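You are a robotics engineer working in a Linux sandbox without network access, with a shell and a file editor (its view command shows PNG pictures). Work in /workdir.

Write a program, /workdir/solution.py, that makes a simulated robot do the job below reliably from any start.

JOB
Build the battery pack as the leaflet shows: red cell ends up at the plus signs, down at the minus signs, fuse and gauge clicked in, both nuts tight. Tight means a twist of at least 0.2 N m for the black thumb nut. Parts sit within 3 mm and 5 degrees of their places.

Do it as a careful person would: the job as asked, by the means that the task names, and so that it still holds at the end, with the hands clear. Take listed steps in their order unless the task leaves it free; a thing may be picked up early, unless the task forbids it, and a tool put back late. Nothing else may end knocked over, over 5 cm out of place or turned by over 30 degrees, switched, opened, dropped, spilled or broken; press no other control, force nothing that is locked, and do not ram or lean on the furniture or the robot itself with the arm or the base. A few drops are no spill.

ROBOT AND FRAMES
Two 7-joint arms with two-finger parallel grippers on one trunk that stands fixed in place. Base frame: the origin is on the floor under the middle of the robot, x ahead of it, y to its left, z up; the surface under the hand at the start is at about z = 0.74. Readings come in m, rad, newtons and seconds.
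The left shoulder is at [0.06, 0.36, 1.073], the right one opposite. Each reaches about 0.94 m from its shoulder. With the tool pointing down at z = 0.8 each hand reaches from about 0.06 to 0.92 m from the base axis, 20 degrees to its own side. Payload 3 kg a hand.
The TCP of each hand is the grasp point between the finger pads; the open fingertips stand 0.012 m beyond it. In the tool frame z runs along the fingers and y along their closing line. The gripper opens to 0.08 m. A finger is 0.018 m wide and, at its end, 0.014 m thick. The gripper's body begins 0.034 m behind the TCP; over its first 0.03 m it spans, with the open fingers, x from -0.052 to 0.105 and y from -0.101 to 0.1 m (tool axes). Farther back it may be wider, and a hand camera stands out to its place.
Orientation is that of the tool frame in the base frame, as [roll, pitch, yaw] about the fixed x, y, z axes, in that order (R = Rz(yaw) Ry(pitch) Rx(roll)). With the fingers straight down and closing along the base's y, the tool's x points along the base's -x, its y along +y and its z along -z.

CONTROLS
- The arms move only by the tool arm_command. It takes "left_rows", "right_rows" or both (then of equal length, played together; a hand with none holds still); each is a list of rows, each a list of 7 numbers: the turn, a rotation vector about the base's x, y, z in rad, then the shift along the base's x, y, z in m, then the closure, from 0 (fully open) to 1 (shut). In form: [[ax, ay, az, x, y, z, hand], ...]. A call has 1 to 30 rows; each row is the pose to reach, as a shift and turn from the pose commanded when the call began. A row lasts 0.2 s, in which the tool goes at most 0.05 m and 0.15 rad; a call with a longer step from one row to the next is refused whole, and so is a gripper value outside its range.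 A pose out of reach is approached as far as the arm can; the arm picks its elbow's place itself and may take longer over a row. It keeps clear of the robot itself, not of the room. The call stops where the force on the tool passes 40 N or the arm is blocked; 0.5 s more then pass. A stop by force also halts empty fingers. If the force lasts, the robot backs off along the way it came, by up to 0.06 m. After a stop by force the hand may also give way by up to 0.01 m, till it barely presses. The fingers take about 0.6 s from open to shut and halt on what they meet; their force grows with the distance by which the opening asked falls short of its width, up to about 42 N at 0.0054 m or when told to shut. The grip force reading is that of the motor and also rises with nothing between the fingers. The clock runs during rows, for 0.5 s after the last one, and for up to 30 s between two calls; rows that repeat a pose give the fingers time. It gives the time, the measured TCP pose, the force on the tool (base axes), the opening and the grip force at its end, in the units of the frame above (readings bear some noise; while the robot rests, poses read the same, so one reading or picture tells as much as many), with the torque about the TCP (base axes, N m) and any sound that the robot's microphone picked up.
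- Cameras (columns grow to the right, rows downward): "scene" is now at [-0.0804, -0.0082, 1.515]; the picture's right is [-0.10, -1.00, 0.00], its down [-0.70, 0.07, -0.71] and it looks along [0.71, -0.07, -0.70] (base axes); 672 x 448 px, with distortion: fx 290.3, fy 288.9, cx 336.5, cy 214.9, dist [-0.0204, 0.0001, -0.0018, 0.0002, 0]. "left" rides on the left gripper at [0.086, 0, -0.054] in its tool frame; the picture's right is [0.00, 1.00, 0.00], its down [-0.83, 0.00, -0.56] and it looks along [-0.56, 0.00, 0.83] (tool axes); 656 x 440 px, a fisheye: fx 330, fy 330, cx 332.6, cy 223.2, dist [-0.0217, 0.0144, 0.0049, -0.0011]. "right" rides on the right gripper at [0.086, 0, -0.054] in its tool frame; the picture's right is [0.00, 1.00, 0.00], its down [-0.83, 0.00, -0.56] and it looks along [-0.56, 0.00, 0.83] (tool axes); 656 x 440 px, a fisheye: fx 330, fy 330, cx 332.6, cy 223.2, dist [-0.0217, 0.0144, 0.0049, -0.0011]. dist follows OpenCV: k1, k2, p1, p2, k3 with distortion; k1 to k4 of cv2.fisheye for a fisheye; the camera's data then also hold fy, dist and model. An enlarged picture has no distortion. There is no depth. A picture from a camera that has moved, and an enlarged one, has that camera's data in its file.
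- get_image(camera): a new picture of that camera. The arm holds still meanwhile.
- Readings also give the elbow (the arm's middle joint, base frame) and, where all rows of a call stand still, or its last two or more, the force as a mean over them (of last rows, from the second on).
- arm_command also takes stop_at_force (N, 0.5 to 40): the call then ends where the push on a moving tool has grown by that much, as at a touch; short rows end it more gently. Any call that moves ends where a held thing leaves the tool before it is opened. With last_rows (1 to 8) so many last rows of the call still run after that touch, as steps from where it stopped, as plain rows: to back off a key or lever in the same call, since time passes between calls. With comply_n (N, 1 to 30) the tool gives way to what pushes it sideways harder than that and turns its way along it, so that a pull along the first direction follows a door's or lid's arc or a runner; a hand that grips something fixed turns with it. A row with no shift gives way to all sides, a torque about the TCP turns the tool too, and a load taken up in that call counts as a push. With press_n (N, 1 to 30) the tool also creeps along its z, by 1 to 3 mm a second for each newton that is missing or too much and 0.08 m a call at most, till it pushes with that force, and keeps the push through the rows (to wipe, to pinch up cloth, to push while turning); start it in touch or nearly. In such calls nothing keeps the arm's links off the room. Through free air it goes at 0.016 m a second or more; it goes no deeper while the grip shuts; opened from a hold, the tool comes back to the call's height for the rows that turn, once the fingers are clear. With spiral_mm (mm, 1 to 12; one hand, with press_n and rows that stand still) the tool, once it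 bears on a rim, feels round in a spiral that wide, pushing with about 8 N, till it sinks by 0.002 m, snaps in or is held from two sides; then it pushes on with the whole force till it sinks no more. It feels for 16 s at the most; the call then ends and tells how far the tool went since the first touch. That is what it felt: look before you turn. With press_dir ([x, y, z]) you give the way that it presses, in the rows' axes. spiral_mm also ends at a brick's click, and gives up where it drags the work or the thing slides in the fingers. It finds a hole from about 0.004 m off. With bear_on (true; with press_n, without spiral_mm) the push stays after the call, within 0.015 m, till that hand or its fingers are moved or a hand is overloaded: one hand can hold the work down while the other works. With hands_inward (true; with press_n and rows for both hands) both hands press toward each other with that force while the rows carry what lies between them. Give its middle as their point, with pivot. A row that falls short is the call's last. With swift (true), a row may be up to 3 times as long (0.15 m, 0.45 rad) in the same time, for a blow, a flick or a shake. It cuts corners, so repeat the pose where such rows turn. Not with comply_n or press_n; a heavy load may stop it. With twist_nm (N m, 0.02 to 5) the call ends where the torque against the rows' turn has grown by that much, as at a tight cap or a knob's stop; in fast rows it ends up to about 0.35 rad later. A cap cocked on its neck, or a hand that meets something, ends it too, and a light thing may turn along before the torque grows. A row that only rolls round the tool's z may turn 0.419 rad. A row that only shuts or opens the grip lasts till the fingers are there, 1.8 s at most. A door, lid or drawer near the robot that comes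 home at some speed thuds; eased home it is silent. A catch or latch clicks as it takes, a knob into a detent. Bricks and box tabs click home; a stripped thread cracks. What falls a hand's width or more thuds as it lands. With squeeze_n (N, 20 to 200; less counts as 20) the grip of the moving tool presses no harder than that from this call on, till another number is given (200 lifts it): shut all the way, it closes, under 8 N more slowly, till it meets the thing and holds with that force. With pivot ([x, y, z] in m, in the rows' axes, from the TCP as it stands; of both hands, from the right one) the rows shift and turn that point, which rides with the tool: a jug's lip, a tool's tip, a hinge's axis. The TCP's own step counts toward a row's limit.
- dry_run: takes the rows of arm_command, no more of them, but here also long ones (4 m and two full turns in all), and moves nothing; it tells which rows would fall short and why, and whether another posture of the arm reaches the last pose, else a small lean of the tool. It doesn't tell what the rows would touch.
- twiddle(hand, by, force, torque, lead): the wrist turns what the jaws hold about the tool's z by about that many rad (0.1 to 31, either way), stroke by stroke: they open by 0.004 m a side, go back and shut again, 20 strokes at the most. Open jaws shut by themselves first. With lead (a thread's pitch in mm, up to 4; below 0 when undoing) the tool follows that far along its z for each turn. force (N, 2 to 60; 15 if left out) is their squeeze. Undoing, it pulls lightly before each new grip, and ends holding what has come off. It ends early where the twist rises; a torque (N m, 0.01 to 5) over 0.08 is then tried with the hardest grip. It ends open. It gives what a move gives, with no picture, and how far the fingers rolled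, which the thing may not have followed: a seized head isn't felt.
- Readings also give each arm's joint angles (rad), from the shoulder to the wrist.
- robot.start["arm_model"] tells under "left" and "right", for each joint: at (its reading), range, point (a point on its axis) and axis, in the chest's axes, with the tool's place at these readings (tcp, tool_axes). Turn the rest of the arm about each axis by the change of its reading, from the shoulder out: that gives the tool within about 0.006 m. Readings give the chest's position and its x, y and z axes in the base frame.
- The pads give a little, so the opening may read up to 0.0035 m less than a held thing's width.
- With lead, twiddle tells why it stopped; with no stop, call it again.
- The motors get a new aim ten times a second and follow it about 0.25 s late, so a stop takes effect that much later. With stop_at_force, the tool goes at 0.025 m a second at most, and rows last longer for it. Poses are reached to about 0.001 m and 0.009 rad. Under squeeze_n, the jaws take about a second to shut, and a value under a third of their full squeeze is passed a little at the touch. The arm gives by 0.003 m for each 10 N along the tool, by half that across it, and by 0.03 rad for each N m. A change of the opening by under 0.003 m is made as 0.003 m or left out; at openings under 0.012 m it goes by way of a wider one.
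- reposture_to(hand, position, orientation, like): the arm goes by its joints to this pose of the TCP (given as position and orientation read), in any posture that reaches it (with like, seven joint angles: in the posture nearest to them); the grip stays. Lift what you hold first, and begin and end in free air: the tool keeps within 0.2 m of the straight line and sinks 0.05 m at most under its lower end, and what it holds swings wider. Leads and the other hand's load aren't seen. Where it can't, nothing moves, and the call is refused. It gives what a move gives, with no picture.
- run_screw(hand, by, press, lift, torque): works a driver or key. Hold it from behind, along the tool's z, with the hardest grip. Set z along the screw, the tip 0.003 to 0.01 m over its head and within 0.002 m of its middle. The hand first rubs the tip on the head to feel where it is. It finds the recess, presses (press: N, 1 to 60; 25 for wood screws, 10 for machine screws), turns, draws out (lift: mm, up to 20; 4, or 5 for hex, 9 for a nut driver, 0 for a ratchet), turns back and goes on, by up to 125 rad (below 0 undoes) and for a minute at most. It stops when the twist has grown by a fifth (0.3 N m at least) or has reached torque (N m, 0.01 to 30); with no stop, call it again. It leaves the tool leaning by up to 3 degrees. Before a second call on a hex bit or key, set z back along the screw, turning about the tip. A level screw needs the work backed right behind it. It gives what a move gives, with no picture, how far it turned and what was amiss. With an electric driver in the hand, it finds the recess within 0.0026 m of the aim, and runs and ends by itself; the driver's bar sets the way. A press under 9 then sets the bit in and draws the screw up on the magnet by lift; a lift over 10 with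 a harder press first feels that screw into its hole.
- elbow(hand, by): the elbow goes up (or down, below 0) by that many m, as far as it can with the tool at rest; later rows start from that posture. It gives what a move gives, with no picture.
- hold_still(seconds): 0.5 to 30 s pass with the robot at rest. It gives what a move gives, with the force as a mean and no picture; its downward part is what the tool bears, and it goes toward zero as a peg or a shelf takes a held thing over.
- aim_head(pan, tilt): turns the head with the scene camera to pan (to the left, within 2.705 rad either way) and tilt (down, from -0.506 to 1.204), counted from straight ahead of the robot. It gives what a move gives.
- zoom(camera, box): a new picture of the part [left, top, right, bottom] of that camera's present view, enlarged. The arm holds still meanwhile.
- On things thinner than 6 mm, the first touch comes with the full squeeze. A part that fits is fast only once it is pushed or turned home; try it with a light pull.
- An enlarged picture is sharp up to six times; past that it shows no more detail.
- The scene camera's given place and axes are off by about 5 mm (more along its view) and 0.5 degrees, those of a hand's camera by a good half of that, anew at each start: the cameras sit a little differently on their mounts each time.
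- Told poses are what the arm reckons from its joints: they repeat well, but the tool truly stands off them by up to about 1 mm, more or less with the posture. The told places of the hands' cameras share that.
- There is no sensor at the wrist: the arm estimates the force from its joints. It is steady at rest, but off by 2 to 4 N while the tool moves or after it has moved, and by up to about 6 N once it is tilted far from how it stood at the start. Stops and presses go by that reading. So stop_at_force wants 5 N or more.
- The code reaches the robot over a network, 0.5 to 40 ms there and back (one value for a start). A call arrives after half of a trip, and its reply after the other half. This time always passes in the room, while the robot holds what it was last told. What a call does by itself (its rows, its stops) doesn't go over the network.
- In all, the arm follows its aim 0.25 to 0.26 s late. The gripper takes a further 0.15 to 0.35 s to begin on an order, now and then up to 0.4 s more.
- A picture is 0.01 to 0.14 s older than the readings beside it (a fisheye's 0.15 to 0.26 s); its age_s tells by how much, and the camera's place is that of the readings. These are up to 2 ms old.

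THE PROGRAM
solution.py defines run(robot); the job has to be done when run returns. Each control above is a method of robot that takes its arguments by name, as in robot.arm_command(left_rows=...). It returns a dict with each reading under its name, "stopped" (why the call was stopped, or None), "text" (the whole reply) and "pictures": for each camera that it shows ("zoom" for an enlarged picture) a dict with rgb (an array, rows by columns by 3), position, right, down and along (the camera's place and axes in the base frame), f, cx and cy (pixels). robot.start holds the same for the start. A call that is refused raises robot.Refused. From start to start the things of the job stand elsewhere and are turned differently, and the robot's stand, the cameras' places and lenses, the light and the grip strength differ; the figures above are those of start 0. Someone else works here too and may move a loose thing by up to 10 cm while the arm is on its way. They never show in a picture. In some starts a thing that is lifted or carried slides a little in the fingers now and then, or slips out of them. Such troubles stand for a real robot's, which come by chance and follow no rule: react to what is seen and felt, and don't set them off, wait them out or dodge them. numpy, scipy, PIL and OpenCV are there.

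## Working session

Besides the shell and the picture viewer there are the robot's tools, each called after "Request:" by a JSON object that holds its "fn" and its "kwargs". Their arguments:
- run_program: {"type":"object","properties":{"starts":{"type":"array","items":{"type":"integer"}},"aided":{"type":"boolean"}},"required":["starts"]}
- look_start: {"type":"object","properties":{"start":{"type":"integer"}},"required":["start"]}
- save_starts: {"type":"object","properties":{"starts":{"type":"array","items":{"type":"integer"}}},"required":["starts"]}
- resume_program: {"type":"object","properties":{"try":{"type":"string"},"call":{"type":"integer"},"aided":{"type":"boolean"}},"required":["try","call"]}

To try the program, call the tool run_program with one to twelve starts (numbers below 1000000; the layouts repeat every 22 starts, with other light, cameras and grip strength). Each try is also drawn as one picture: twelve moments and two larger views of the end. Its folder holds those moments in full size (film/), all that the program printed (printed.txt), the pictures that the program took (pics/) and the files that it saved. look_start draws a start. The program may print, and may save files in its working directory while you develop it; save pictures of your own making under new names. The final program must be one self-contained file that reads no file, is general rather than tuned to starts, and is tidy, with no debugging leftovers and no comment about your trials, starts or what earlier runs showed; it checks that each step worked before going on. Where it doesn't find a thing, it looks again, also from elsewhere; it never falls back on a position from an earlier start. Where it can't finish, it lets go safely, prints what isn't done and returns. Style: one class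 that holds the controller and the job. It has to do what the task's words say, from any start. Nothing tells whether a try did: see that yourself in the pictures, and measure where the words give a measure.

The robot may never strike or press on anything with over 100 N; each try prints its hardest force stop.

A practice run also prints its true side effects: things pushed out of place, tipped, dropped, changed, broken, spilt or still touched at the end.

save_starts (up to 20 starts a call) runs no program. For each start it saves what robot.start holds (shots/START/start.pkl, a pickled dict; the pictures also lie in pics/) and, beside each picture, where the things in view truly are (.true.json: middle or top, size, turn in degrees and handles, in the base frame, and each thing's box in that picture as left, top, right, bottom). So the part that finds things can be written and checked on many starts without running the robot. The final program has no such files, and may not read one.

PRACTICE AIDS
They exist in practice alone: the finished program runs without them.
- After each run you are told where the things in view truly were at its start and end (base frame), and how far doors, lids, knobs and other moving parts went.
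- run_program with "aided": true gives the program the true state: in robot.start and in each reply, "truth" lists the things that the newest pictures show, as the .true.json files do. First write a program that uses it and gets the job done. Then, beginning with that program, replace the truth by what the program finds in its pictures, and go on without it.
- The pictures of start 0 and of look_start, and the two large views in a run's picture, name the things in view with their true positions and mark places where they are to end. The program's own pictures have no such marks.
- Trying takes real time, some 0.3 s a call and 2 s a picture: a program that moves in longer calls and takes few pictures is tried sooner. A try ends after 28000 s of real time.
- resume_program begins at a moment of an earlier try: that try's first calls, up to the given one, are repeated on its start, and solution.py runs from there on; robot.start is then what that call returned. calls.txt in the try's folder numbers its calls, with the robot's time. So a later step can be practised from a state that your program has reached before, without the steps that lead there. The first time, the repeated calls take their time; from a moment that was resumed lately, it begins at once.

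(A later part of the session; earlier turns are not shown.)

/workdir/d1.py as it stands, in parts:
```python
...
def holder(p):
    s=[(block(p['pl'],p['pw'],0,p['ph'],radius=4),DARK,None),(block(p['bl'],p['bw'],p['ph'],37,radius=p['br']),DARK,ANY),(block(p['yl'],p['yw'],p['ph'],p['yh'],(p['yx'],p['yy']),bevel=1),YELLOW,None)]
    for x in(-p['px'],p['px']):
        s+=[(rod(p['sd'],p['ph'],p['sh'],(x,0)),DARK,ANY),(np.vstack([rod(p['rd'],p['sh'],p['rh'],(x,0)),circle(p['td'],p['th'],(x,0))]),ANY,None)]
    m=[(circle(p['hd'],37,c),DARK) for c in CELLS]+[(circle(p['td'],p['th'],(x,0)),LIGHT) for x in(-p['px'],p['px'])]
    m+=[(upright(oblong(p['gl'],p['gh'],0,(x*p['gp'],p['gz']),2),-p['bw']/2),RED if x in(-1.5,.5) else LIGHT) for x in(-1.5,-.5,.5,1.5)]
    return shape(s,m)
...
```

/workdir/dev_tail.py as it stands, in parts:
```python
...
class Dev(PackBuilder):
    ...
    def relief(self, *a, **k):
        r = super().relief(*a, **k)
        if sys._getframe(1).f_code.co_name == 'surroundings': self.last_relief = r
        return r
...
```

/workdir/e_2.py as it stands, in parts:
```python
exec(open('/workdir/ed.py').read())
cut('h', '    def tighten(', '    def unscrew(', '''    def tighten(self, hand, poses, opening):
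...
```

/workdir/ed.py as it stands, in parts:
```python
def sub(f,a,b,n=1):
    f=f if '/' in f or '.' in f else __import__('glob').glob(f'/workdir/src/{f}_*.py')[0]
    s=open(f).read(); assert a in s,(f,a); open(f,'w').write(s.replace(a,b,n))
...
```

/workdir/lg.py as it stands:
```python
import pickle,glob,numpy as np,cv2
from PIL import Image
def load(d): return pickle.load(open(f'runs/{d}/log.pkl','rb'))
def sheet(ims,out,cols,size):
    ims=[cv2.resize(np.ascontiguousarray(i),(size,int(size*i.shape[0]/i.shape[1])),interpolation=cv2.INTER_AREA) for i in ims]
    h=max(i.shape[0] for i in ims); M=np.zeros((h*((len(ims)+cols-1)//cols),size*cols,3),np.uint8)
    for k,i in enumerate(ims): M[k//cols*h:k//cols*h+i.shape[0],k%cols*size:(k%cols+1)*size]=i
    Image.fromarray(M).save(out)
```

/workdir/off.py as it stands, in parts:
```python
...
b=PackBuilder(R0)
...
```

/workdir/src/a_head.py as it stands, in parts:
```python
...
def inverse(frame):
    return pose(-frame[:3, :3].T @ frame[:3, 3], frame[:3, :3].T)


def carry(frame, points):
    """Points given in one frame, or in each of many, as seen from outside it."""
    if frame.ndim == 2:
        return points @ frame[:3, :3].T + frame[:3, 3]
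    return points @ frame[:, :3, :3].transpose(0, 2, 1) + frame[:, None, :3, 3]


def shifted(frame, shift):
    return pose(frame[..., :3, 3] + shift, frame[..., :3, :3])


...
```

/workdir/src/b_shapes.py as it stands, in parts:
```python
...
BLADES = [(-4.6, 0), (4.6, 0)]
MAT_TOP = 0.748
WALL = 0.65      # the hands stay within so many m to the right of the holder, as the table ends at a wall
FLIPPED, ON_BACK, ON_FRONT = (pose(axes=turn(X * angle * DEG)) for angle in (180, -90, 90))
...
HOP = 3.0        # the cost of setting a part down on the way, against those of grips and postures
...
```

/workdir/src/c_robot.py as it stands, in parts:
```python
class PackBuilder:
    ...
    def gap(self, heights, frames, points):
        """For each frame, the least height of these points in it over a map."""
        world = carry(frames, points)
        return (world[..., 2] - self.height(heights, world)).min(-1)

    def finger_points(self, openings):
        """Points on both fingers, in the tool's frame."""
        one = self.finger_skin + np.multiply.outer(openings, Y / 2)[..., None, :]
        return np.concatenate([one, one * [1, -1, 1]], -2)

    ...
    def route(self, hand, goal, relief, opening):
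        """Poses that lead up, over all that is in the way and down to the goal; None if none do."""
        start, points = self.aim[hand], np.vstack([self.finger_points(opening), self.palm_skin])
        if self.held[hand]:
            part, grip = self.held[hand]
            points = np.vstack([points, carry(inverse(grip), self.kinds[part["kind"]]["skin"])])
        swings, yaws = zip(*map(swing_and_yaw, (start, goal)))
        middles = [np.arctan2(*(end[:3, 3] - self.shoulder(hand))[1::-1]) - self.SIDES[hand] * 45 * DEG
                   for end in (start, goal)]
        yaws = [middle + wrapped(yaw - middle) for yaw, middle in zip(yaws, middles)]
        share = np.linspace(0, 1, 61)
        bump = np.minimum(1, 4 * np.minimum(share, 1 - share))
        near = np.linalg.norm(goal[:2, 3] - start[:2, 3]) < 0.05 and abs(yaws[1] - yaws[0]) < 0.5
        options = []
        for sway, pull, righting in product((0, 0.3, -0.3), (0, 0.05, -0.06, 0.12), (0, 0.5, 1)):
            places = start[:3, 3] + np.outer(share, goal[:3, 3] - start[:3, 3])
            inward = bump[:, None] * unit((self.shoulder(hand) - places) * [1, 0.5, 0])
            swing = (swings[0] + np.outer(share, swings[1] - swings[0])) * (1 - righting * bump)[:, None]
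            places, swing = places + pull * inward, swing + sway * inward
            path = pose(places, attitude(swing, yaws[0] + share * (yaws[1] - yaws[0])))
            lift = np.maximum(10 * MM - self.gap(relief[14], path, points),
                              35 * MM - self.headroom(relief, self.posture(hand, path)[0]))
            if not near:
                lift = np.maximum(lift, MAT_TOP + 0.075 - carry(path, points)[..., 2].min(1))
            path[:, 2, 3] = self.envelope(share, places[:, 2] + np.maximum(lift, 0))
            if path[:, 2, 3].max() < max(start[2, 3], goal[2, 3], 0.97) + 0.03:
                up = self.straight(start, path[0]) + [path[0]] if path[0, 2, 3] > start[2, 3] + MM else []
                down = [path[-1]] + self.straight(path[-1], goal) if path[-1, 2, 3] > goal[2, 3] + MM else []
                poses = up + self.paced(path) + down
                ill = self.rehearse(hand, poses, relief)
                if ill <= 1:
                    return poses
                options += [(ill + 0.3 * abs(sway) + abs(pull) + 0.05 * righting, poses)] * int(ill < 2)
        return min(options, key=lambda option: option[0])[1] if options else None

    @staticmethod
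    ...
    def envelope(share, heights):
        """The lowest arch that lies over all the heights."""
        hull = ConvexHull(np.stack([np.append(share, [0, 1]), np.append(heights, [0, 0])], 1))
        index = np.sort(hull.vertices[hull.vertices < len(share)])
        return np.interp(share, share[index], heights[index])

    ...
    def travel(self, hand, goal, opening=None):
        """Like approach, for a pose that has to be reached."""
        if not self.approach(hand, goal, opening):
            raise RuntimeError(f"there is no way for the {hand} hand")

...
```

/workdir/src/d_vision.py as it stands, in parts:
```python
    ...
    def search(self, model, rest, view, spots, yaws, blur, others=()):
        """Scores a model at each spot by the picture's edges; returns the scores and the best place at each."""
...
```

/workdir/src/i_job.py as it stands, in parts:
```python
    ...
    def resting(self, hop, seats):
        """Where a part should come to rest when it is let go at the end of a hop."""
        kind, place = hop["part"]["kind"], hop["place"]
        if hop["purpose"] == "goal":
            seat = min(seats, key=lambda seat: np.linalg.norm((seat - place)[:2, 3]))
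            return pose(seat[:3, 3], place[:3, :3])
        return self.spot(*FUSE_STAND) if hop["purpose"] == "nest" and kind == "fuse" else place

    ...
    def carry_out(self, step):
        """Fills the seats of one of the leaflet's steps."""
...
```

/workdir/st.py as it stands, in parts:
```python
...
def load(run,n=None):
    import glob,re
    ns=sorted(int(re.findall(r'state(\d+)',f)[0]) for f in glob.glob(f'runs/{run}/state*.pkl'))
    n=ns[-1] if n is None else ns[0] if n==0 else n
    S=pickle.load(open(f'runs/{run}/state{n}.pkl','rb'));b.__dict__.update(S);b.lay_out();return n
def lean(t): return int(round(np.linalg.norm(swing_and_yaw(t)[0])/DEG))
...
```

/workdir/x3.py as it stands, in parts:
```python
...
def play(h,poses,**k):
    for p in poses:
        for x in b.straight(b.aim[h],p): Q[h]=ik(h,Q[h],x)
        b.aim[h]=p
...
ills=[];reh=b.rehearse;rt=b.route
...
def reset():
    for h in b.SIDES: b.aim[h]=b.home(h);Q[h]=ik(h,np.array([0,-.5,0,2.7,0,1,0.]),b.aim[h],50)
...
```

```bash
cd /workdir; cat > g16.py <<'E'
import glob,re,numpy as np
for r in sorted(glob.glob('runs/0[5-6]*_start*')):
    try: L=open(r+'/log.txt').read().split('\n')
    except: continue
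    if not any('pack is built' in l for l in L): continue
    hops=[];ev=[]
    for i,l in enumerate(L):
        if ' HOP ' in l and 'PRINT' not in l: hops.append(l.split('HOP ')[1].split()[0]); last=i
        if 'FORGET' in l and 'PRINT' not in l and hops:
            seg='\n'.join(L[last:i])
            if 'jaws' not in seg:
                k=l.split('FORGET ')[1].split()[0]
                n=[x for x in L[i:i+400] if '  now ' in x and 'PRINT' not in x]
                ev.append(f"{k}#{hops.count(k)}(hop{len(hops)}) {re.search(r'[[][^]]*] tilt',l.split('FORGET')[1]).group(0)[:-5]}->{re.search(r'[[][^]]*] tilt',n[0].split('now')[1]).group(0)[:-5]}")
    if ev: print(r[5:],int(r.split('start')[1])%22,' ; '.join(ev))
E
python g16.py
```

```text
052_start13 13 link#2(hop11) [ 120.4 -151.     0. ]->[  33.  -126.1    0. ]
054_start37 15 board#1(hop16) [ 271.1 -134.1    6.9]->[ 266.1 -104.5    7. ]
054_start38 16 gauge#2(hop17) [ 46.9 159.2  31.8]->[ 393.2 -124.6    3.3]
054_start42 20 frame#1(hop9) [-300.1   75.9    0. ]->[-338.5   27.8    0. ]
055_start89 1 link#1(hop2) [21.1 83.3  0. ]->[-54.4 101.9   0. ]
055_start92 4 link#3(hop21) [  36.5 -109.2    0. ]->[ 129.2 -104.4    0. ]
055_start93 5 hood#1(hop21) [315.7  31.    0. ]->[238.5  26.1   0. ]
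055_start94 6 fuse#1(hop15) [127.5 -72.    2.7]->[116.7 -75.5   2.7]
058_start78 12 fuse#2(hop17) [162.1  33.4   2.6]->[161.9  26.    2.7]
061_start107 19 frame#2(hop11) [  40. -110.    0.]->[  73.2 -122.2    0. ]
061_start109 21 frame#1(hop9) [-212.5   46.2    0. ]->[-155.7   49.3   -3.5]
061_start120 10 fuse#1(hop13) [171.1  46.3   2.7]->[99.7 79.6  2.7]
065_start111 1 fuse#2(hop18) [128.1  80.8   2.7]->[136.2  87.1   2.7]
065_start114 4 frame#1(hop15) [-257.4   58.8    0.1]->[-315.1   19.1    0.1]
065_start115 5 fuse#2(hop16) [126.3 -41.4   2.7]->[120.8 -28.6   2.7]
065_start118 8 nut#2(hop21) [394.8  51.5  -8.1]->[395.5  52.   -8.1]/workdir/g16.py:14: FutureWarning: Possible nested set at position 1
  ev.append(f"{k}#{hops.count(k)}(hop{len(hops)}) {re.search(r'[[][^]]*] tilt',l.split('FORGET')[1]).group(0)[:-5]}->{re.search(r'[[][^]]*] tilt',n[0].split('now')[1]).group(0)[:-5]}")
```

```bash
cd /workdir; for s in 123 124 125 126 129 130 133 134; do echo == $s; cat runs/067_start$s/printed.txt | head -8; grep -n -i "left the tool" runs/067_start$s/calls.txt | cut -c1-420; done; head -c 1200 runs/067_start126/calls.txt; ls runs/067_start126
```

```text
== 123
the cell slipped out of the fingers
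the fuse slipped out of the fingers
the fuse has turned too far in the fingers
The pack is built.
== 124
the frame slipped out of the fingers
The pack is built.
== 125
the cell slipped out of the fingers
the gauge slipped out of the fingers
The pack is built.
== 126
the cell slipped out of the fingers
the cell slipped out of the fingers
Stopped: there is no way to fit the cells with the red end down. Not done: cells with the red end down, frame, link plates, board, fuse, gauge, hood, thumb nuts.
== 129
the link slipped out of the fingers
The pack is built.
== 130
the cell slipped out of the fingers
the cell slipped out of the fingers
Stopped: there is no way to fit the cells with the red end down. Not done: cells with the red end down, frame, link plates, board, fuse, gauge, hood, thumb nuts.
== 133
the link slipped out of the fingers
the cell slipped out of the fingers
the cell slipped out of the fingers
Stopped: there is no way to fit the cells with the red end down. Not done: cells with the red end down, frame, link plates, board, fuse, gauge, hood, thumb nuts.
== 134
the link slipped out of the fingers
The pack is built.
1 3.9 s arm_command
2 5.9 s arm_command
3 5.9 s zoom
4 8.5 s arm_command
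5 8.6 s zoom
6 12.1 s arm_command
7 13.1 s elbow
8 14.2 s arm_command
9 14.2 s zoom
10 16.7 s arm_command
11 16.7 s zoom
12 22.2 s arm_command
13 22.3 s zoom
14 25.5 s arm_command
15 25.5 s zoom
16 28.0 s arm_command
17 28.1 s zoom
18 30.4 s arm_command
19 30.4 s zoom
20 32.9 s arm_command
21 32.9 s zoom
22 35.5 s arm_command
23 38.9 s arm_command
24 39.0 s zoom
25 42.1 s arm_command
26 42.1 s zoom
27 47.4 s arm_command
28 48.9 s arm_command
29 49.0 s zoom
30 52.0 s arm_command
31 52.0 s zoom
32 54.5 s arm_command
33 54.5 s zoom
34 56.9 s arm_command
35 56.9 s zoom
36 59.0 s arm_command
37 59.0 s zoom
38 61.4 s arm_command
39 61.4 s zoom
40 92.5 s arm_command
41 95.2 s arm_command
42 95.2 s zoom
43 99.1 s arm_command
44 99.1 s zoom
45 105.2 s arm_command
46 105.2 s zoom
47 109.1 s arm_command
48 109.1 s zoom
49 133.4 s arm_command
50 133.4 s zoom
51 134.2 s arm_command
52 136.3 s arm_command
53 137.9 s arm_command
54 139.0 s arm_command
55 140.5 s arm_command
56 141.8 s arm_command
57 143.1 s arm_command
58 144.9 s arm_command
59 144.9 s zoom
60 149.0 s arm_command
61 151.7 s arm_command
62 151.7 s zoom
63 155calls.txt
film
film.png
pics
printed.txt
solution.py
```

```bash
cd /workdir; cat x3.py; cat st.py | head -40; cat full.py; cat build.py
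```

```text
exec(open('st.py').read())
import re,collections
np.set_printoptions(precision=2,suppress=True,linewidth=200)
Q={};stat=collections.Counter()
def ik(h,q,goal,n=15):
    lo,hi=b.arms[h]['range'].T
    for i in range(n):
        T,P,A=b.chain(h,q);e=np.append((goal-T)[:3,3],turn_of(goal@inverse(T)))
        if np.linalg.norm(e)<2e-4: break
        J=np.hstack([np.cross(A,T[:3,3]-P),A]);dq=J@np.linalg.solve(J.T@J+1e-4*np.eye(6),e);q=np.clip(q+dq*min(1,.3/abs(dq).max()),lo,hi)
    return q
def elbow(h,q):
    T,P,A=b.chain(h,q);z0=P[3,2];lo,hi=b.arms[h]['range'].T
    for i in range(80):
        _,P,A=b.chain(h,q);J=np.hstack([np.cross(A,T[:3,3]-P),A]);n=np.linalg.svd(J)[0][:,6]
        c=[ik(h,q+s*.04*n,T) for s in (1,-1)];z=[b.chain(h,x)[1][3,2] for x in c];k=int(np.argmax(z))
        if z[k]<=P[3,2]+1e-5 or z[k]>z0+.1 or (c[k]<=lo).any() or (c[k]>=hi).any(): break
        q=c[k]
    return q
b.joints=lambda h:Q[h]
b.tool=lambda h:b.aim[h]
b.opening=lambda h:.04
b.settle=lambda h:0
def play(h,poses,**k):
    for p in poses:
        for x in b.straight(b.aim[h],p): Q[h]=ik(h,Q[h],x)
        b.aim[h]=p
b.play=play
def call(c,hand,**k):
    stat[c]+=1
    if c=='elbow': Q[hand]=elbow(hand,Q[hand])
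    else:
        if np.linalg.norm(b.aim[hand]-b.home(hand))>.05: stat['far reposture']+=1;print('  far reposture',desc(hand,b.aim[hand]),Q[hand])
        b.aim[hand]=b.home(hand);Q[hand]=ik(hand,np.array([0,-.5,0,2.7,0,1,0.]),b.aim[hand],50)
b.call=call
def desc(h,T): return f"{h} {T[:3,3]} lean {lean(T)} "+str(np.array([x[0] for x in b.posture(h,T[None])[1:]]))
ills=[];reh=b.rehearse;rt=b.route
def rehearse(*a): r=reh(*a);ills.append(round(float(r),1));return r
def route(h,g,*a):
    ills.clear();r=rt(h,g,*a);m=min(ills or [9]);stat['first' if m<=1 and len(ills)==1 else 'good' if m<=1 else 'fair' if m<1.4 else 'poor' if m<2 else 'none']+=1
    if m>=1.4: print('  ',tag,ills,'\n      ',desc(h,b.aim[h]),Q[h],'->',desc(h,g))
    return r
b.rehearse=rehearse;b.route=route
def reset():
    for h in b.SIDES: b.aim[h]=b.home(h);Q[h]=ik(h,np.array([0,-.5,0,2.7,0,1,0.]),b.aim[h],50)
if __name__=='__main__' and sys.argv[1]!='r':
  for run in sys.argv[1:]:
    D=pickle.load(open(f'runs/{run}/dump.pkl','rb'));ns=sorted(int(re.findall(r'state(\d+)',f)[0]) for f in glob.glob(f'runs/{run}/state*.pkl'));cur=None;t=time.time()
    load(run,ns[0]);reset()
    for v in D['views']:
        n=max([k for k in ns if k<v['number']] or [ns[0]])
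        if n!=cur:
            aim=dict(b.aim);load(run,n);b.aim=aim;cur=n;b.held=dict.fromkeys(b.SIDES);rel=b.relief();b.surroundings=lambda h:rel
        h,g=v['hand'],v['tool'];tag=f"{run}:{v['number']}"
        if np.linalg.norm((g-b.aim[h])[:2,3])<.06 and np.linalg.norm(turn_of(g@inverse(b.aim[h])))<.1: b.play(h,[g]);continue
        try: b.travel(h,g)
        except RuntimeError as e: print(tag,e);stat['fail']+=1
    print(run,dict(stat),round(time.time()-t),flush=True);stat.clear()
elif __name__=='__main__':
  rng=np.random.default_rng(int(sys.argv[3]));load(sys.argv[2],0);b.held=dict.fromkeys(b.SIDES);rel=b.relief();b.surroundings=lambda h:rel;reset();k=0;t=time.time()
  while k<300:
    h=list(b.SIDES)[k//10%2];a=rng.uniform(0,7);p=b.spot(rng.uniform(-380,420),rng.uniform(-180,130),rng.choice([10,40,110]))[:3,3]
    g=pose(p,attitude(rng.uniform(0,53)*DEG*np.array([np.cos(a),np.sin(a),0]),rng.uniform(0,7)))
    s=max(b.strain(h,shifted(g,u*Z)[None],rel)[0] for u in (0,.05))
    if s>6 or b.crowding(rel,g[None],np.array([.04]))[0]==np.inf: continue
    k+=1;tag=k
    try: b.travel(h,shifted(g,.035*Z));b.play(h,[g]);e=np.linalg.norm((b.chain(h,Q[h])[0]-g)[:3,3]);stat['short']+=e>.002;b.play(h,[shifted(g,.035*Z)])
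    except RuntimeError as e: print(tag,e);stat['fail']+=1
  print(dict(stat),round(time.time()-t))
exec(open('off.py').read())
def load(run,n=None):
    import glob,re
    ns=sorted(int(re.findall(r'state(\d+)',f)[0]) for f in glob.glob(f'runs/{run}/state*.pkl'))
    n=ns[-1] if n is None else ns[0] if n==0 else n
    S=pickle.load(open(f'runs/{run}/state{n}.pkl','rb'));b.__dict__.update(S);b.lay_out();return n
def lean(t): return int(round(np.linalg.norm(swing_and_yaw(t)[0])/DEG))
def loc(p):
    q=inverse(b.holder)@p;return f"{(q[:3,3]*1e3).round(1)} tilt {np.degrees(np.arccos(min(1,abs(q[2,2])))):.1f} yaw {np.degrees(np.arctan2(*q[1::-1,0 if abs(q[2,0])<.8 else 2])):.1f}"
def show():
    for p in b.parts:
        if not p['built']: print(p['kind'],loc(p['place']))
def why(part,name='grips',without=()):
    g=b.kinds[part['kind']][name];rel=b.relief([part,*without]);T=(part['place']@b.kinds[part['kind']]['spins'][:,None]@g['frames']).reshape(-1,4,4);W=np.tile(g['widths'],b.kinds[part['kind']]['turns'])+PLAY
    k=T[:,2,2]<-.55;T,W=T[k],W[k]
    for h in b.SIDES:
        s=np.maximum(b.strain(h,T,rel),b.strain(h,shifted(T,.05*Z),rel));ok=np.isfinite(s)
        f=b.gap(rel[1],T[ok],b.finger_points(W[ok]))*1e3;p=b.gap(rel[5],T[ok],b.palm_skin)*1e3
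        o=np.argsort(-np.minimum(f,p))[:8]
        print(h,name,'reach',ok.sum(),'of',len(T),[f"L{lean(T[ok][i])} s{s[ok][i]:.1f} f{f[i]:.1f} p{p[i]:.1f}" for i in o])
def run(robot):
    b = Dev(robot)
    try:
        b.build()
    except Exception:
        print(traceback.format_exc()[-1200:])
    b.save('end'); b.dump(); print('real', int(time.time() - b.t0), 'sim', int(b.now['time']), 'calls', b.count, 'room', b.least_room, 'offset', b.offset['left'] * 1e3)
import sys,glob
s=''.join(open(f).read() for f in sorted(glob.glob('/workdir/src/[a-y]_*.py')))
if len(sys.argv)>1: s+=open('/workdir/dev_tail.py').read()+open('/workdir/'+sys.argv[1]).read()+''.join('\n'+a for a in sys.argv[2:])+'\n'
else: s+=open('/workdir/src/z_run.py').read()
open('/workdir/solution.py','w').write(s)
```

```bash
cd /workdir; cat off.py | head -20; cat > q10.py <<'E'
__name__='x';exec(open('x3.py').read())
last=[]
def route(h,g,*a):
    ills.clear();r=rt(h,g,*a);last[:]=[r,list(ills)];return r
b.route=route
ALLS=[]
def perform(h,seats=()):
    hand,part=h['hand'],h['part'];grip=inverse(part['place'])@h['take'];kind=part['kind'];rel=b.relief([part]);b.surroundings=lambda h:rel
    b.travel(hand,shifted(h['take'],.035*Z));b.play(hand,[h['take']]);b.held[hand]=(part,grip)
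    height=max(0,-b.gap(rel[14],h['place'],b.kinds[kind]['skin']))+.009;b.opening=lambda h:.018
    b.travel(hand,shifted(h['place'],height*Z)@grip);b.held[hand]=None;b.opening=lambda h:.04
    if kind=='cell':
        P=inverse(b.holder)@np.array(last[0])@inverse(grip);low=carry(P,b.kinds[kind]['skin'])[...,2].min(1)*1e3;y=P[:,1,3]*1e3;x=P[:,0,3]*1e3
        y0=(inverse(b.holder)@part['place'])[1,3]*1e3
        zone=(x<-130)
        out.append(f"{hand[0]}{lean(h['take'])}:y{y0:.0f}/{y.min():.0f} h{low[zone][1:].mean():.0f}/{low.max():.0f}"+(f"{last[1]}" if last[1][0]>1 else ''))
        ALLS.append((y.min()-y0,low[zone][1:].mean(),low[1:].mean(),len(low),min(last[1])))
    b.play(hand,[h['place']@grip,shifted(h['place']@grip,.045*Z)])
    part.update(place=b.resting(h,seats),built=h['purpose']=='goal')
b.perform=perform
for s in map(int,sys.argv[1:]):
    load(f'052_start{s}' if s>10 else f'046_start{s+66}',0);reset();b.held=dict.fromkeys(b.SIDES);t=time.time();out=[]
    for step in range(3):
        try: b.carry_out(step)
        except RuntimeError as e: out.append(f'FAIL {e}')
    print(s,b.holder[:2,3].round(2),' '.join(out),round(time.time()-t),flush=True)
A=np.array(ALLS);print('n',len(A),'toward edge',(A[:,0]<-10).sum(),'mean h zone',np.nanmean(A[:,1]),'mean h',A[:,2].mean(),'rows',A[:,3].mean(),'ill>1',(A[:,4]>1).sum())
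E
export OMP_NUM_THREADS=1; (python q10.py 0 1 2 3 4 5 6 7 8 9 10 > /tmp/a.txt 2>&1 &) ; python q10.py 11 12 13 14 15 16 17 18 19 20 21 > /tmp/b.txt 2>&1; sleep 15; cat /tmp/a.txt /tmp/b.txt
```

```text
import pickle,json,glob,time,sys
from PIL import Image
from lg import sheet
exec(''.join(open(f).read() for f in sorted(glob.glob('/workdir/src/[a-y]_*.py'))))
np.set_printoptions(precision=2,suppress=True,linewidth=170)
class R0: start=pickle.load(open('/workdir/shots/0/start.pkl','rb'))
b=PackBuilder(R0)
def loadrun(d):
    d=glob.glob('/workdir/runs/*'+d)[0] if not d.startswith('/') else d
    D=pickle.load(open(d+'/dump.pkl','rb'));D['dir']=d
    D['pics']=[(f[:-4]+'png',json.load(open(f))) for f in sorted(glob.glob(d+'/pics/*_zoom.json'))]
    return D
def getview(D,v):
    if isinstance(v,int): v=min(D['views'],key=lambda w:abs(w['number']-v))
    f=min(D['pics'],key=lambda p:np.linalg.norm(p[1]['position']-v['told'][:3,3])*1e3+abs(p[1]['f']-v['f'])+abs(p[1]['cx']-v['centre'][0])+abs(p[1]['cy']-v['centre'][1])+100*abs(p[1].get('age_s',0)-v.get('age',0)))[0]
    rgb=np.array(Image.open(f).convert('RGB'))
    fingers=[(b.finger,v['tool']@side@pose(Y*v['width']/2)) for side in spun([0,180])]
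    return dict(v,rgb=rgb,log=np.log(rgb.astype(np.float32)+12),screens=fingers+[(b.palm,v['tool'])])
def overlay(view,items,s=1,crop=True,text=''):
    im=cv2.resize((255*(view['rgb']/255.)**.75).astype(np.uint8),None,fx=s,fy=s,interpolation=cv2.INTER_CUBIC);U=[]
/workdir/q10.py:16: RuntimeWarning: Mean of empty slice.
  out.append(f"{hand[0]}{lean(h['take'])}:y{y0:.0f}/{y.min():.0f} h{low[zone][1:].mean():.0f}/{low.max():.0f}"+(f"{last[1]}" if last[1][0]>1 else ''))
numpy/_core/_methods.py:144: RuntimeWarning: invalid value encountered in scalar divide
  ret = ret.dtype.type(ret / rcount)
/workdir/q10.py:17: RuntimeWarning: Mean of empty slice.
  ALLS.append((y.min()-y0,low[zone][1:].mean(),low[1:].mean(),len(low),min(last[1])))
0 [ 0.78 -0.  ] r0:y-148/-148 hnan/75 l7:y-38/-38 h87/127 l14:y-21/-21 h91/127 l7:y-160/-160 h89/127 l0:y-63/-63 h76/83 l7:y-63/-63 h90/124 l7:y-126/-126 h90/127 r14:y-125/-125 h76/82 9
1 [0.78 0.  ] r0:y-165/-165 h74/74 l7:y-64/-63 h88/127 l14:y-36/-36 h91/127 l7:y-172/-172 h92/127 l0:y-63/-63 h75/83 l7:y-63/-63 h90/125 l7:y-125/-125 h90/127 r14:y-125/-125 h75/81 9
2 [0.73 0.  ] r0:y-179/-179 h75/75 l0:y-63/-63 h84/127 l7:y-33/-33 h87/127 l7:y-159/-159 h92/127 l0:y-63/-63 h76/82 l0:y-63/-63 h92/127 l7:y-125/-125 h76/81 l7:y-125/-125 h76/83 10
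3 [ 0.67 -0.1 ] r0:y-63/-63 h87/127 l0:y-30/-30 h89/127 l7:y-159/-159 hnan/127 r7:y-154/-154 h92/125 l0:y-64/-64 h92/127 r0:y-126/-126 h77/82 r7:y-125/-125 h76/81 l7:y-63/-63 h76/82 11
4 [ 0.82 -0.1 ] r7:y-170/-170 h75/75 r22:y-163/-163 h91/126 l0:y-30/-125 h67/75 r14:y-125/-125 h75/80 l0:y-37/-125 h68/75 r22:y-125/-125 h79/127 r7:y-127/-127 h76/80 r14:y-63/-63 h80/127 r22:y-127/-127 h76/81 l0:y-64/-125 h68/75 r7:y-125/-125 h75/81 15
5 [ 0.78 -0.1 ] r0:y-110/-110 hnan/75 r14:y-173/-173 h91/125 l22:y-63/-63 h85/125 r30:y-23/-23 h87/127[1.1, 0.9] r0:y-125/-125 h83/127 r0:y-62/-62 h76/82 r7:y-125/-125 h77/83 l22:y-63/-63 h90/123 9
6 [ 0.77 -0.1 ] r0:y-163/-164 h75/75 l22:y-63/-63 h77/83 r22:y-22/-23 h85/127 r22:y-134/-134 h92/127 r0:y-63/-63 h80/127 r0:y-125/-125 h76/82 r7:y-125/-126 h77/83 l22:y-63/-63 h89/122 9
7 [ 0.67 -0.15] r0:y-156/-156 h75/75 r0:y-36/-36 h86/127 r7:y-166/-166 h91/125 r7:y-24/-24 h91/127 r0:y-64/-64 h92/127 l0:y-125/-125 h76/82 r7:y-126/-126 h77/83 r7:y-63/-63 h76/83 10
8 [ 0.67 -0.05] r0:y-39/-39 h84/125 r0:y-109/-110 h75/82 l7:y-64/-64 h91/127 r7:y-188/-188 h91/124 r0:y-64/-64 h76/82 l0:y-126/-126 h90/127 r7:y-126/-126 h76/81 l7:y-64/-64 h89/122 10
9 [ 0.72 -0.  ] r0:y-127/-127 h75/75 l0:y-183/-184 h88/124 l7:y-64/-64 h87/127 l7:y-64/-64 h92/127 l0:y-126/-126 h83/127 l0:y-64/-64 h76/82 l7:y-126/-127 h76/81 l7:y-64/-64 h93/127 10
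10 [0.77 0.05] l0:y-64/-64 h85/124 l7:y-36/-36 h84/127 l7:y-117/-117 hnan/127 l7:y-159/-159 h93/127 l0:y-64/-64 h91/127 l0:y-126/-126 h90/127 l7:y-125/-125 h76/81 l7:y-63/-63 h78/127 9
n 91 toward edge 3 mean h zone 82.70842285498578 mean h 87.65028110906317 rows 12.659340659340659 ill>1 0
/workdir/q10.py:16: RuntimeWarning: Mean of empty slice.
  out.append(f"{hand[0]}{lean(h['take'])}:y{y0:.0f}/{y.min():.0f} h{low[zone][1:].mean():.0f}/{low.max():.0f}"+(f"{last[1]}" if last[1][0]>1 else ''))
numpy/_core/_methods.py:144: RuntimeWarning: invalid value encountered in scalar divide
  ret = ret.dtype.type(ret / rcount)
/workdir/q10.py:17: RuntimeWarning: Mean of empty slice.
  ALLS.append((y.min()-y0,low[zone][1:].mean(),low[1:].mean(),len(low),min(last[1])))
11 [0.78 0.05] l0:y-63/-63 h86/124 l7:y-63/-63 h84/127 l7:y-180/-180 hnan/77 l7:y-175/-175 h94/127 l0:y-63/-63 h91/127 l0:y-125/-125 h90/127 l7:y-125/-125 h76/81 l7:y-63/-63 h79/127 9
12 [0.68 0.  ] r0:y-88/-88 h75/82 l0:y-164/-164 h77/81 l7:y-63/-63 h87/127 l7:y-63/-63 h90/127 r0:y-63/-63 h80/127 l0:y-125/-125 h76/83 l7:y-125/-125 h76/81 l7:y-63/-63 h93/127 11
13 [ 0.73 -0.1 ] r0:y-63/-63 h84/127 r0:y-161/-161 h75/80 l7:y-38/-38 h90/127 r14:y-119/-119 h92/127 r0:y-125/-125 h90/127 r0:y-125/-125 h76/83 r7:y-63/-63 h80/125 l14:y-63/-63 h89/123 10
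14 [0.72 0.05] l0:y-149/-149 h75/75 l0:y-63/-63 h87/127 l7:y-63/-63 h88/127 l7:y-179/-179 h93/127 l0:y-63/-63 h76/82 l0:y-63/-63 h92/127 l7:y-125/-125 h76/81 l7:y-125/-125 h77/83 10
15 [0.72 0.05] r0:y-163/-163 h75/75 l0:y-161/-161 h89/127 l7:y-63/-63 h91/127 l7:y-28/-28 h88/127 l0:y-63/-63 h76/82 l0:y-63/-63 h92/127 l7:y-125/-125 h76/81 l7:y-126/-126 h77/83 10
16 [ 0.67 -0.05] r0:y-168/-168 h75/75 l0:y-64/-64 h87/127 l7:y-88/-88 h87/127 l7:y-145/-145 h93/127 r0:y-126/-126 h76/82 l0:y-126/-126 h90/127 r7:y-62/-62 h81/125 l7:y-63/-63 h90/124 10
17 [0.77 0.05] l0:y-177/-177 h75/75 l7:y-63/-63 h84/127 l7:y-63/-63 h92/127 l7:y-106/-106 hnan/127 l0:y-64/-64 h91/127 l0:y-126/-126 h90/127 l7:y-125/-125 h76/81 l7:y-62/-62 h79/127 8
18 [ 0.77 -0.05] r0:y-99/-99 hnan/75 l14:y-64/-64 h91/127 l22:y13/12 h87/127 l7:y-168/-168 h92/127 r7:y-125/-125 h76/80 r14:y-63/-63 h80/127 l14:y-125/-125 h76/81 l22:y-63/-63 h91/127 9
19 [ 0.82 -0.1 ] r7:y-199/-199 h70/75 r14:y-160/-160 hnan/77 r22:y-62/-62 h87/127 r38:y-62/-157 h82/124[1.3, 1.4, 6.3, 1.4, 1.1, 6.1, 6.2, 106.8, 5.9, 1.6, 1.1, 1.0, 1.2, 6.2, 6.3, 1.2, 1.0, 6.3, 6.1, 8.0, 4.8, 1.3, 1.0] r7:y-124/-124 h75/80 r14:y-61/-61 h80/127 r22:y-124/-124 h76/81 l0:y-62/-125 h68/75 r7:y-125/-125 h75/81 11
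20 [0.73 0.  ] l0:y-63/-63 h76/82 l0:y-125/-125 h90/127 l7:y-125/-125 h83/127 l7:y-37/-37 h91/127 l0:y-125/-125 h76/82 l0:y-63/-63 h80/127 l7:y-125/-125 h76/81 l7:y-63/-63 h93/127 10
21 [0.67 0.05] l0:y-160/-160 h75/75 l0:y17/-12 h87/127 l7:y-63/-63 h88/127 l7:y-99/-99 h92/127 l0:y-63/-63 h76/82 l0:y-64/-64 h92/127 l7:y-125/-126 h76/81 l7:y-126/-126 h77/83 10
n 89 toward edge 3 mean h zone 83.01441195719279 mean h 88.62204403900057 rows 13.404494382022472 ill>1 0
```

```bash
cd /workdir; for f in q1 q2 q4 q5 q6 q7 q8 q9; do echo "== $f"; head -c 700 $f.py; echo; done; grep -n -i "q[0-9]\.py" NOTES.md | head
```

```text
== q1
__name__='x';exec(open('o7.py').read())
def world(s):
    setup(s);W=pickle.load(open(f'v/world{s}.pkl','rb'));b.leaflet=(b.models['leaflet'],W['leaflet']);b.lay_out()
    b.parts=[p for p in W['parts'] if p['kind']!='gauge']
    for t in truth(s):
        k,p=truepose(t)
        if k=='gauge' or (k=='cell' and all(np.linalg.norm(q['place'][:3,3]-p[:3,3])>.01 for q in b.parts)): b.parts.append(dict(kind=k,place=p,built=False))
    if 'gauge' in b.missing(): b.parts+=[p for p in W['parts'] if p['kind']=='gauge']
    for p in b.parts: p['failed']=[]
    b.parts.insert(0,dict(kind='holder',place=b.holder,built=True,failed=[]))
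def lean(t): return int(round(np.linalg.norm(swing_and_yaw(t)[0])/DE
== q2
exec(open('st.py').read())
def pos(h,T):
    _,s,be,r,t=b.posture(h,T[None]);return f"[b{be[0]:.2f} r{r[0]:.0f} t{t[0]:.0f}]" if be[0]<.15 or r[0]>55 or t[0]+.5*r[0]>160 else ''
def perform(h,seats=()):
    h['put']=h['place']@inverse(h['part']['place'])@h['take'];kind=h['part']['kind'];a,z=pos(h['hand'],h['take']),pos(h['hand'],h['put'])
    if a or z or (kind=='fuse' and h['purpose']=='nest') or ALL and(kind!='cell' or h['cost']>2): out.append(f"{kind[:3]}{h['hand'][0].upper()}{lean(h['take'])}{a}/{lean(h['put'])}{z}{'~'*int(h['rough'])}{'' if h['purpose']=='goal' else '>'+h['purpose'][0]}({h['cost']:.1f})")
    h['part'].update(place=b.resting(h,seats),built=h['purpose']=='goal');n[0]+=1

== q4
src=open('q1.py').read().split("for s in map")[0]; exec(src)
s=int(sys.argv[1]);world(s);out=[];b.make_room()
for step in range(6): b.carry_out(step)
print(out)
part=b.the('fuse');kind='fuse';facts=b.kinds[kind];relief=b.relief([part]);grips=facts['grips']
for p in b.parts:
    if not p['built']: print(p['kind'],(inverse(b.holder)@p['place'])[:3,3]*1e3)
first,takes=b.taking(part,grips,relief)
print('first',first[:,0].round(1)); print('weak',grips['weak'].astype(int))
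_,_,seats=b.steps(b.holder)[6]
ends,puts=b.handling(kind,grips,np.array(seats),relief,0.07);print('ends',ends[:,0].round(1))
st=np.array([p for p,_ in b.nests(kind,relief)]);stops,rests=b.handling(kind,grips,st,relief);print('st
== q5
exec(open('st.py').read())
for s in (0,2,7,9,10):
    D=loadrun(f'035_start{s}');load(f'035_start{s}')
    L=open(f'runs/035_start{s}/log.txt').read().split('\n');n=[int(l[1:].split()[0]) for l in L if 'FORGET cell' in l and l[0]=='['][-1 if s==0 else 0]
    print(s,n,[v['number'] for v in D['views'] if n-10<v['number']<n+12])

== q6
exec(open('st.py').read())
ims=[]
for s,n,vs,pt in ((0,158,(177,179,181),(.638,.042,.757)),(2,61,(78,80,82),(.664,.21,.789)),(7,145,(163,165,167),(.566,.046,.757)),(9,74,(91,93,95),(.646,.308,.772)),(10,47,(65,67,69),(.716,.248,.757))):
    D=loadrun(f'035_start{s}');load(f'035_start{s}',n)
    L=open(f'runs/035_start{s}/log.txt').read().split('\n');l=[l for l in L if l.startswith(f'[{n} ') and 'HOP' in l][0]
    xy=np.array(l.split('from [')[1].split(']')[0].split(),float)
    b.parts=[p for p in b.parts if np.linalg.norm((inverse(b.holder)@p['place'])[:3,3]*1e3-xy)>3]
    V=[getview(D,k) for k in vs[1:]];t=time.time()
    G=b.tumbles('cell',np.array(pt)+[.01,-.008,0],V);t1=time.time()
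    
== q7
exec(open('st.py').read())
def cases(run):
    D=loadrun(run);F=D['fits'];out=[]
    for i,f in enumerate(F[:-3]):
        if f['start'] is f['place'] and f['kind'] in('stand','board') and F[i+2]['start'] is F[i+2]['place'] and F[i+2]['view'][0]==f['view'][0]+1: out.append(F[i:i+4])
    return D,out
fit0=b.fit;ims=[]
def fit(*a,**k):
    r=fit0(*a,**k);log.append(float(round(r[1],2)));P.append(r[0]);return r
b.fit=fit
for run in sys.argv[1:]:
    D,C=cases(run);load(run);b.parts.append(dict(kind="holder",place=b.holder))
    for c in C:
        V=[getview(D,c[k]['view'][0]) for k in (0,2)];hand=V[0]['hand'];log=[];P=[]
        b.snap=lambda h,*a:V[h!=hand];b.tool=lambda h:V[0]['tool']
      
== q8
exec(open('st.py').read())
def chain(part,step,n=8):
    out=[]
    for _ in range(n):
        _,kind,seats=b.steps(b.holder)[step];t=time.time();h=b.next_hop(kind,b.vacant(kind,seats))
        if not h: out.append('NONE');break
        put=h['place']@inverse(h['part']['place'])@h['take'];low=carry(h['place'],b.models[kind]['extent'])[:,2].min()-b.holder[2,3]
        out.append(f"{h['part']['kind'][:3]}{h['hand'][0].upper()}{lean(h['take'])}/{lean(put)}{'~'*int(h['rough'])}>{h['purpose'][0]}({h['cost']:.1f} z{h['place'][2,2]:.1f} ask{b.askew(kind,h['place']):.0f} drop{low*1e3:.0f} {time.time()-t:.0f}s)")
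        h['part'].update(place=b.resting(h,seats),built=h['purpose']=='goal')
        if
== q9
exec(open('st.py').read())
load('040_start31',476)
rng=np.random.default_rng(1);_,k,seats=b.steps(b.holder)[2]
base=[p for p in b.parts if not(p['kind']=='cell' and not p['built'])]
for i in range(24):
    b.parts=list(base)
    for at in FOAMS:
        if rng.random()<.35*(i%2): b.parts.append(dict(kind='cell',place=b.spot(*at,32.5),built=False,failed=[]))
    rel=b.relief()
    while True:
        pl=b.spot(rng.uniform(-350,-160),rng.uniform(-140,-50),9.2)@spun(rng.uniform(0,360))@ON_BACK
        if b.gap(rel[0],pl,skin(b.models['cell']['corners'],2*MM))>-.5*MM: break
    q=dict(kind='cell',place=b.settled('cell',pl),built=False,failed=[]);b.parts.append(q)
    t=time.time();h=b.plan(q,*b.
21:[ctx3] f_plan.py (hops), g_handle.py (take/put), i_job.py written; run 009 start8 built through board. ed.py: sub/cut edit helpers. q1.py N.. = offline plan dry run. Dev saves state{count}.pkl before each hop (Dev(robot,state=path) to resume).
```

```bash
cd /workdir; cat ed.py; grep -n "def lay_out" -A22 src/e_survey.py; python - <<'E'
exec(open('/workdir/ed.py').read())
sub('c','''        """Poses that lead up, over all that is in the way and down to the goal; None if none do."""
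        start, points = self.aim[hand], np.vstack([self.finger_points(opening), self.palm_skin])
        if self.held[hand]:
            part, grip = self.held[hand]
            points = np.vstack([points, carry(inverse(grip), self.kinds[part["kind"]]["skin"])])
''','''        """Poses that lead up, over all that is in the way and down to the goal; None if none do.

        A cell would roll away if it fell, so it is carried as low, and as far from the table's edge, as may be."""
        start, points = self.aim[hand], np.vstack([self.finger_points(opening), self.palm_skin])
        floors, rolls = np.full(len(points), MAT_TOP + 0.075), False
        if self.held[hand]:
            part, grip = self.held[hand]
            load, rolls = carry(inverse(grip), self.kinds[part["kind"]]["skin"]), part["kind"] == "cell"
            points = np.vstack([points, load])
            floors = np.append(floors, np.full(len(load), MAT_TOP + (0.038 if rolls else 0.075)))
''')
sub('c','''                lift = np.maximum(lift, MAT_TOP + 0.075 - carry(path, points)[..., 2].min(1))
            path[:, 2, 3] = self.envelope(share, places[:, 2] + np.maximum(lift, 0))
''','''                lift = np.maximum(lift, (floors - carry(path, points)[..., 2]).max(1))
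            heights = places[:, 2] + np.maximum(lift, 0)
            path[:, 2, 3] = self.envelope(share, heights)
            if rolls:
                ramps = heights - 0.7 * np.linalg.norm(places[:, None, :2] - places[:, :2], axis=2)
                path[:, 2, 3] = np.minimum(path[:, 2, 3], ramps.max(1))
''')
sub('c','''                if ill <= 1:
                    return poses
                options += [(ill + 0.3 * abs(sway) + abs(pull) + 0.05 * righting, poses)] * int(ill < 2)
        return min(options, key=lambda option: option[0])[1] if options else None
''','''                if ill <= 1 and not rolls:
                    return poses
                cost = max(ill, 1) + 0.3 * abs(sway) + abs(pull) + 0.05 * righting
                options += [(cost + (rolls and self.peril(path @ inverse(grip)).mean()), poses)] * int(ill < 2)
        return min(options, key=lambda option: option[0])[1] if options else None

    def peril(self, places):
        """The cost of having a cell at each of these places, for its height and its nearness to the mat's front."""
        _, y, z = (inverse(self.holder) @ places)[..., :3, 3].T
        return (z / 0.1) ** 2 + 3 * np.exp((MAT_FRONT - y) / 0.035)
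''')
sub('b','MAT_TOP = 0.748\n','MAT_TOP, MAT_FRONT = 0.748, -0.19     # in m; the one over the floor, the other from the holder\n')
E
sed -i 's/last\[:\]=\[r,list(ills)\]/last[:]=[r,[min(ills)]]/' q10.py
export OMP_NUM_THREADS=1; (python -W ignore q10.py 0 1 2 3 4 5 6 7 8 9 10 > /tmp/a.txt 2>&1 &) ; python -W ignore q10.py 11 12 13 14 15 16 17 18 19 20 21 > /tmp/b.txt 2>&1; sleep 15; cat /tmp/a.txt /tmp/b.txt
```

```text
def sub(f,a,b,n=1):
    f=f if '/' in f or '.' in f else __import__('glob').glob(f'/workdir/src/{f}_*.py')[0]
    s=open(f).read(); assert a in s,(f,a); open(f,'w').write(s.replace(a,b,n))
def cut(f,a,z,b):
    """replace from a up to (not including) z"""
    f=f if '/' in f or '.' in f else __import__('glob').glob(f'/workdir/src/{f}_*.py')[0]
    s=open(f).read(); i=s.index(a); j=s.index(z,i+1) if z else len(s); open(f,'w').write(s[:i]+b+s[j:])
7:    def lay_out(self):
8-        """Sets the things that stay in place by the holder's place, and maps their heights."""
9-        self.scenery = [(self.models["rails"], self.holder), (self.models["stand"], self.spot(*FUSE_STAND))]
10-        self.scenery += [(self.models["foam"], self.spot(*at)) for at in FOAMS]
11-        self.floor = np.full(self.CELLS, self.holder[2, 3] - 8 * MM, np.float32)
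12-        self.raise_relief(self.floor, self.models["mat"], self.holder)
13-        self.ground = self.floor.copy()
14-        self.ground[:, :max(0, int((self.holder[1, 3] - WALL - self.CORNER[1]) / MM))] = 2
15-        for model, place in self.scenery + [self.leaflet]:
16-            self.raise_relief(self.ground, model, place)
17-
18-    def the(self, kind):
19-        """The one part of this kind."""
20-        for part in self.parts:
21-            if part["kind"] == kind:
22-                return part
23-        raise RuntimeError(f"the {kind} is lost")
24-
25-    def item(self, part):
26-        """A part as (model, place)."""
27-        return self.models[part["kind"]], part["place"]
28-
29-    def sight_holder(self, view, x, y, reach):
0 [ 0.78 -0.  ] r0:y-148/-148 hnan/48 l7:y-38/-79 h67/81 l14:y-21/-21 h38/80 l7:y-160/-160 h55/127 l0:y-63/-92 h38/80 l7:y-63/-63 h38/82 l7:y-126/-126 h39/83 r14:y-125/-125 h38/82 13
1 [0.78 0.  ] r0:y-165/-165 h37/48 l7:y-64/-99 h37/78 l14:y-36/-36 h37/80 l7:y-172/-172 h54/127 l0:y-63/-91 h37/80 l7:y-63/-63 h38/82 l7:y-125/-125 h39/83 r14:y-125/-125 h37/81 13
2 [0.73 0.  ] r0:y-179/-179 h38/48 l0:y-63/-63 h38/80 l7:y-33/-33 h38/81 l7:y-159/-159 h68/83 l0:y-63/-91 h38/80 l0:y-63/-63 h39/81 l7:y-125/-125 h55/81 l7:y-125/-125 h38/83 14
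3 [ 0.67 -0.1 ] r0:y-63/-63 h55/75 l0:y-30/-30 h38/80 l7:y-159/-159 hnan/97 r7:y-154/-154 h58/127 l0:y-64/-64 h39/80 r0:y-126/-126 h67/82 r7:y-125/-137 h38/81 l7:y-63/-93 h38/81 14
4 [ 0.82 -0.1 ] r7:y-170/-170 h38/48 r22:y-163/-168 h38/75 l0:y-30/-125 h37/38 r14:y-125/-125 h38/80 l0:y-37/-125 h37/38 r22:y-125/-142 h38/92 r7:y-127/-127 h38/80 r14:y-63/-85 h38/81 r22:y-127/-127 h38/81 l0:y-64/-125 h37/38 r7:y-125/-125 h38/81 19
5 [ 0.78 -0.1 ] r0:y-110/-110 hnan/48 r14:y-173/-173 h60/127 l22:y-63/-63 h54/84 r30:y-23/-133 h38/118 r0:y-125/-136 h38/80 r0:y-62/-95 h38/81 r7:y-125/-125 h38/83 l22:y-63/-63 h38/83 13
6 [ 0.77 -0.1 ] r0:y-163/-164 h38/49 l22:y-63/-63 h56/83 r22:y-22/-67 h62/77 r22:y-134/-134 h65/127 r0:y-63/-85 h38/80 r0:y-125/-125 h38/81 r7:y-125/-125 h38/83 l22:y-63/-63 h38/83 13
7 [ 0.67 -0.15] r0:y-156/-156 h38/48 r0:y-36/-36 h38/81 r7:y-166/-166 h63/127 r7:y-24/-24 h40/81 r0:y-64/-64 h40/83 l0:y-125/-125 h38/86 r7:y-126/-126 h38/82 r7:y-63/-97 h38/81 15
8 [ 0.67 -0.05] r0:y-39/-39 h38/82 r0:y-109/-120 h38/80 l7:y-64/-64 h38/81 r7:y-188/-188 h55/92 r0:y-64/-95 h38/80 l0:y-126/-126 h39/83 r7:y-126/-126 h38/81 l7:y-64/-64 h39/82 15
9 [ 0.72 -0.  ] r0:y-127/-127 h38/48 l0:y-183/-184 h58/85 l7:y-64/-64 h38/79 l7:y-64/-100 h53/80 l0:y-126/-139 h38/82 l0:y-64/-92 h38/81 l7:y-126/-126 h38/81 l7:y-64/-64 h38/81 14
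10 [0.77 0.05] l0:y-64/-100 h42/63 l7:y-36/-36 h38/80 l7:y-117/-117 hnan/98 l7:y-159/-159 h47/127 l0:y-64/-98 h58/82 l0:y-126/-126 h39/83 l7:y-125/-125 h38/81 l7:y-63/-92 h38/81 14
n 91 toward edge 26 mean h zone 42.48851555406769 mean h 56.58769063492692 rows 12.164835164835164 ill>1 0
11 [0.78 0.05] l0:y-63/-63 h38/82 l7:y-63/-63 h38/80 l7:y-180/-180 hnan/77 l7:y-175/-175 h46/127 l0:y-63/-97 h59/82 l0:y-125/-125 h39/83 l7:y-125/-125 h38/81 l7:y-63/-92 h38/81 13
12 [0.68 0.  ] r0:y-88/-101 h38/48 l0:y-164/-164 h66/80 l7:y-63/-63 h38/80 l7:y-63/-97 h52/81 r0:y-63/-85 h38/80 l0:y-125/-125 h38/83 l7:y-125/-125 h38/81 l7:y-63/-63 h38/81 15
13 [ 0.73 -0.1 ] r0:y-63/-63 h41/49 r0:y-161/-161 h38/80 l7:y-38/-79 h61/81 r14:y-119/-119 h56/127 r0:y-125/-125 h40/116 r0:y-125/-125 h57/82 r7:y-63/-63 h38/81 l14:y-63/-63 h38/83 15
14 [0.72 0.05] l0:y-149/-149 h38/48 l0:y-63/-63 h38/80 l7:y-63/-63 h38/79 l7:y-179/-179 h47/127 l0:y-63/-92 h38/80 l0:y-63/-63 h39/81 l7:y-125/-125 h38/81 l7:y-125/-125 h38/83 14
15 [0.72 0.05] r0:y-163/-163 h38/48 l0:y-161/-161 h64/87 l7:y-63/-63 h48/81 l7:y-28/-73 h68/80 l0:y-63/-92 h38/80 l0:y-63/-63 h39/81 l7:y-125/-125 h38/81 l7:y-126/-126 h38/83 14
16 [ 0.67 -0.05] r0:y-168/-168 h38/48 l0:y-64/-64 h38/80 l7:y-88/-88 h56/80 l7:y-145/-145 h57/127 r0:y-126/-126 h55/82 l0:y-126/-126 h39/83 r7:y-62/-62 h38/81 l7:y-63/-63 h39/82 15
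17 [0.77 0.05] l0:y-177/-177 h60/75 l7:y-63/-63 h38/80 l7:y-63/-99 h64/81 l7:y-106/-106 hnan/99 l0:y-64/-98 h58/82 l0:y-126/-126 h39/82 l7:y-125/-125 h38/81 l7:y-62/-91 h38/81 13
18 [ 0.77 -0.05] r0:y-99/-99 hnan/48 l14:y-64/-95 h56/80 l22:y13/12 h38/80 l7:y-168/-168 h47/127 r7:y-125/-125 h38/80 r14:y-63/-85 h38/81 l14:y-125/-125 h38/81 l22:y-63/-63 h38/82 14
19 [ 0.82 -0.1 ] r7:y-199/-199 h37/48 r14:y-160/-160 hnan/77 r22:y-62/-93 h60/80 r38:y-62/-95 h41/127[1.4] r7:y-124/-124 h37/80 r14:y-61/-84 h38/81 r22:y-124/-124 h37/81 l0:y-62/-125 h37/38 r7:y-125/-125 h38/81 15
20 [0.73 0.  ] l0:y-63/-99 h59/75 l0:y-125/-125 h50/82 l7:y-125/-135 h38/127 l7:y-37/-80 h57/81 l0:y-125/-125 h38/85 l0:y-63/-89 h38/82 l7:y-125/-125 h38/81 l7:y-63/-63 h38/81 14
21 [0.67 0.05] l0:y-160/-160 h38/58 l0:y17/-12 h38/80 l7:y-63/-63 h38/80 l7:y-99/-99 h54/127 l0:y-63/-92 h38/80 l0:y-64/-64 h39/81 l7:y-125/-126 h38/81 l7:y-126/-126 h38/83 15
n 89 toward edge 23 mean h zone 43.30479046483419 mean h 57.11308970384303 rows 12.808988764044944 ill>1 1
```

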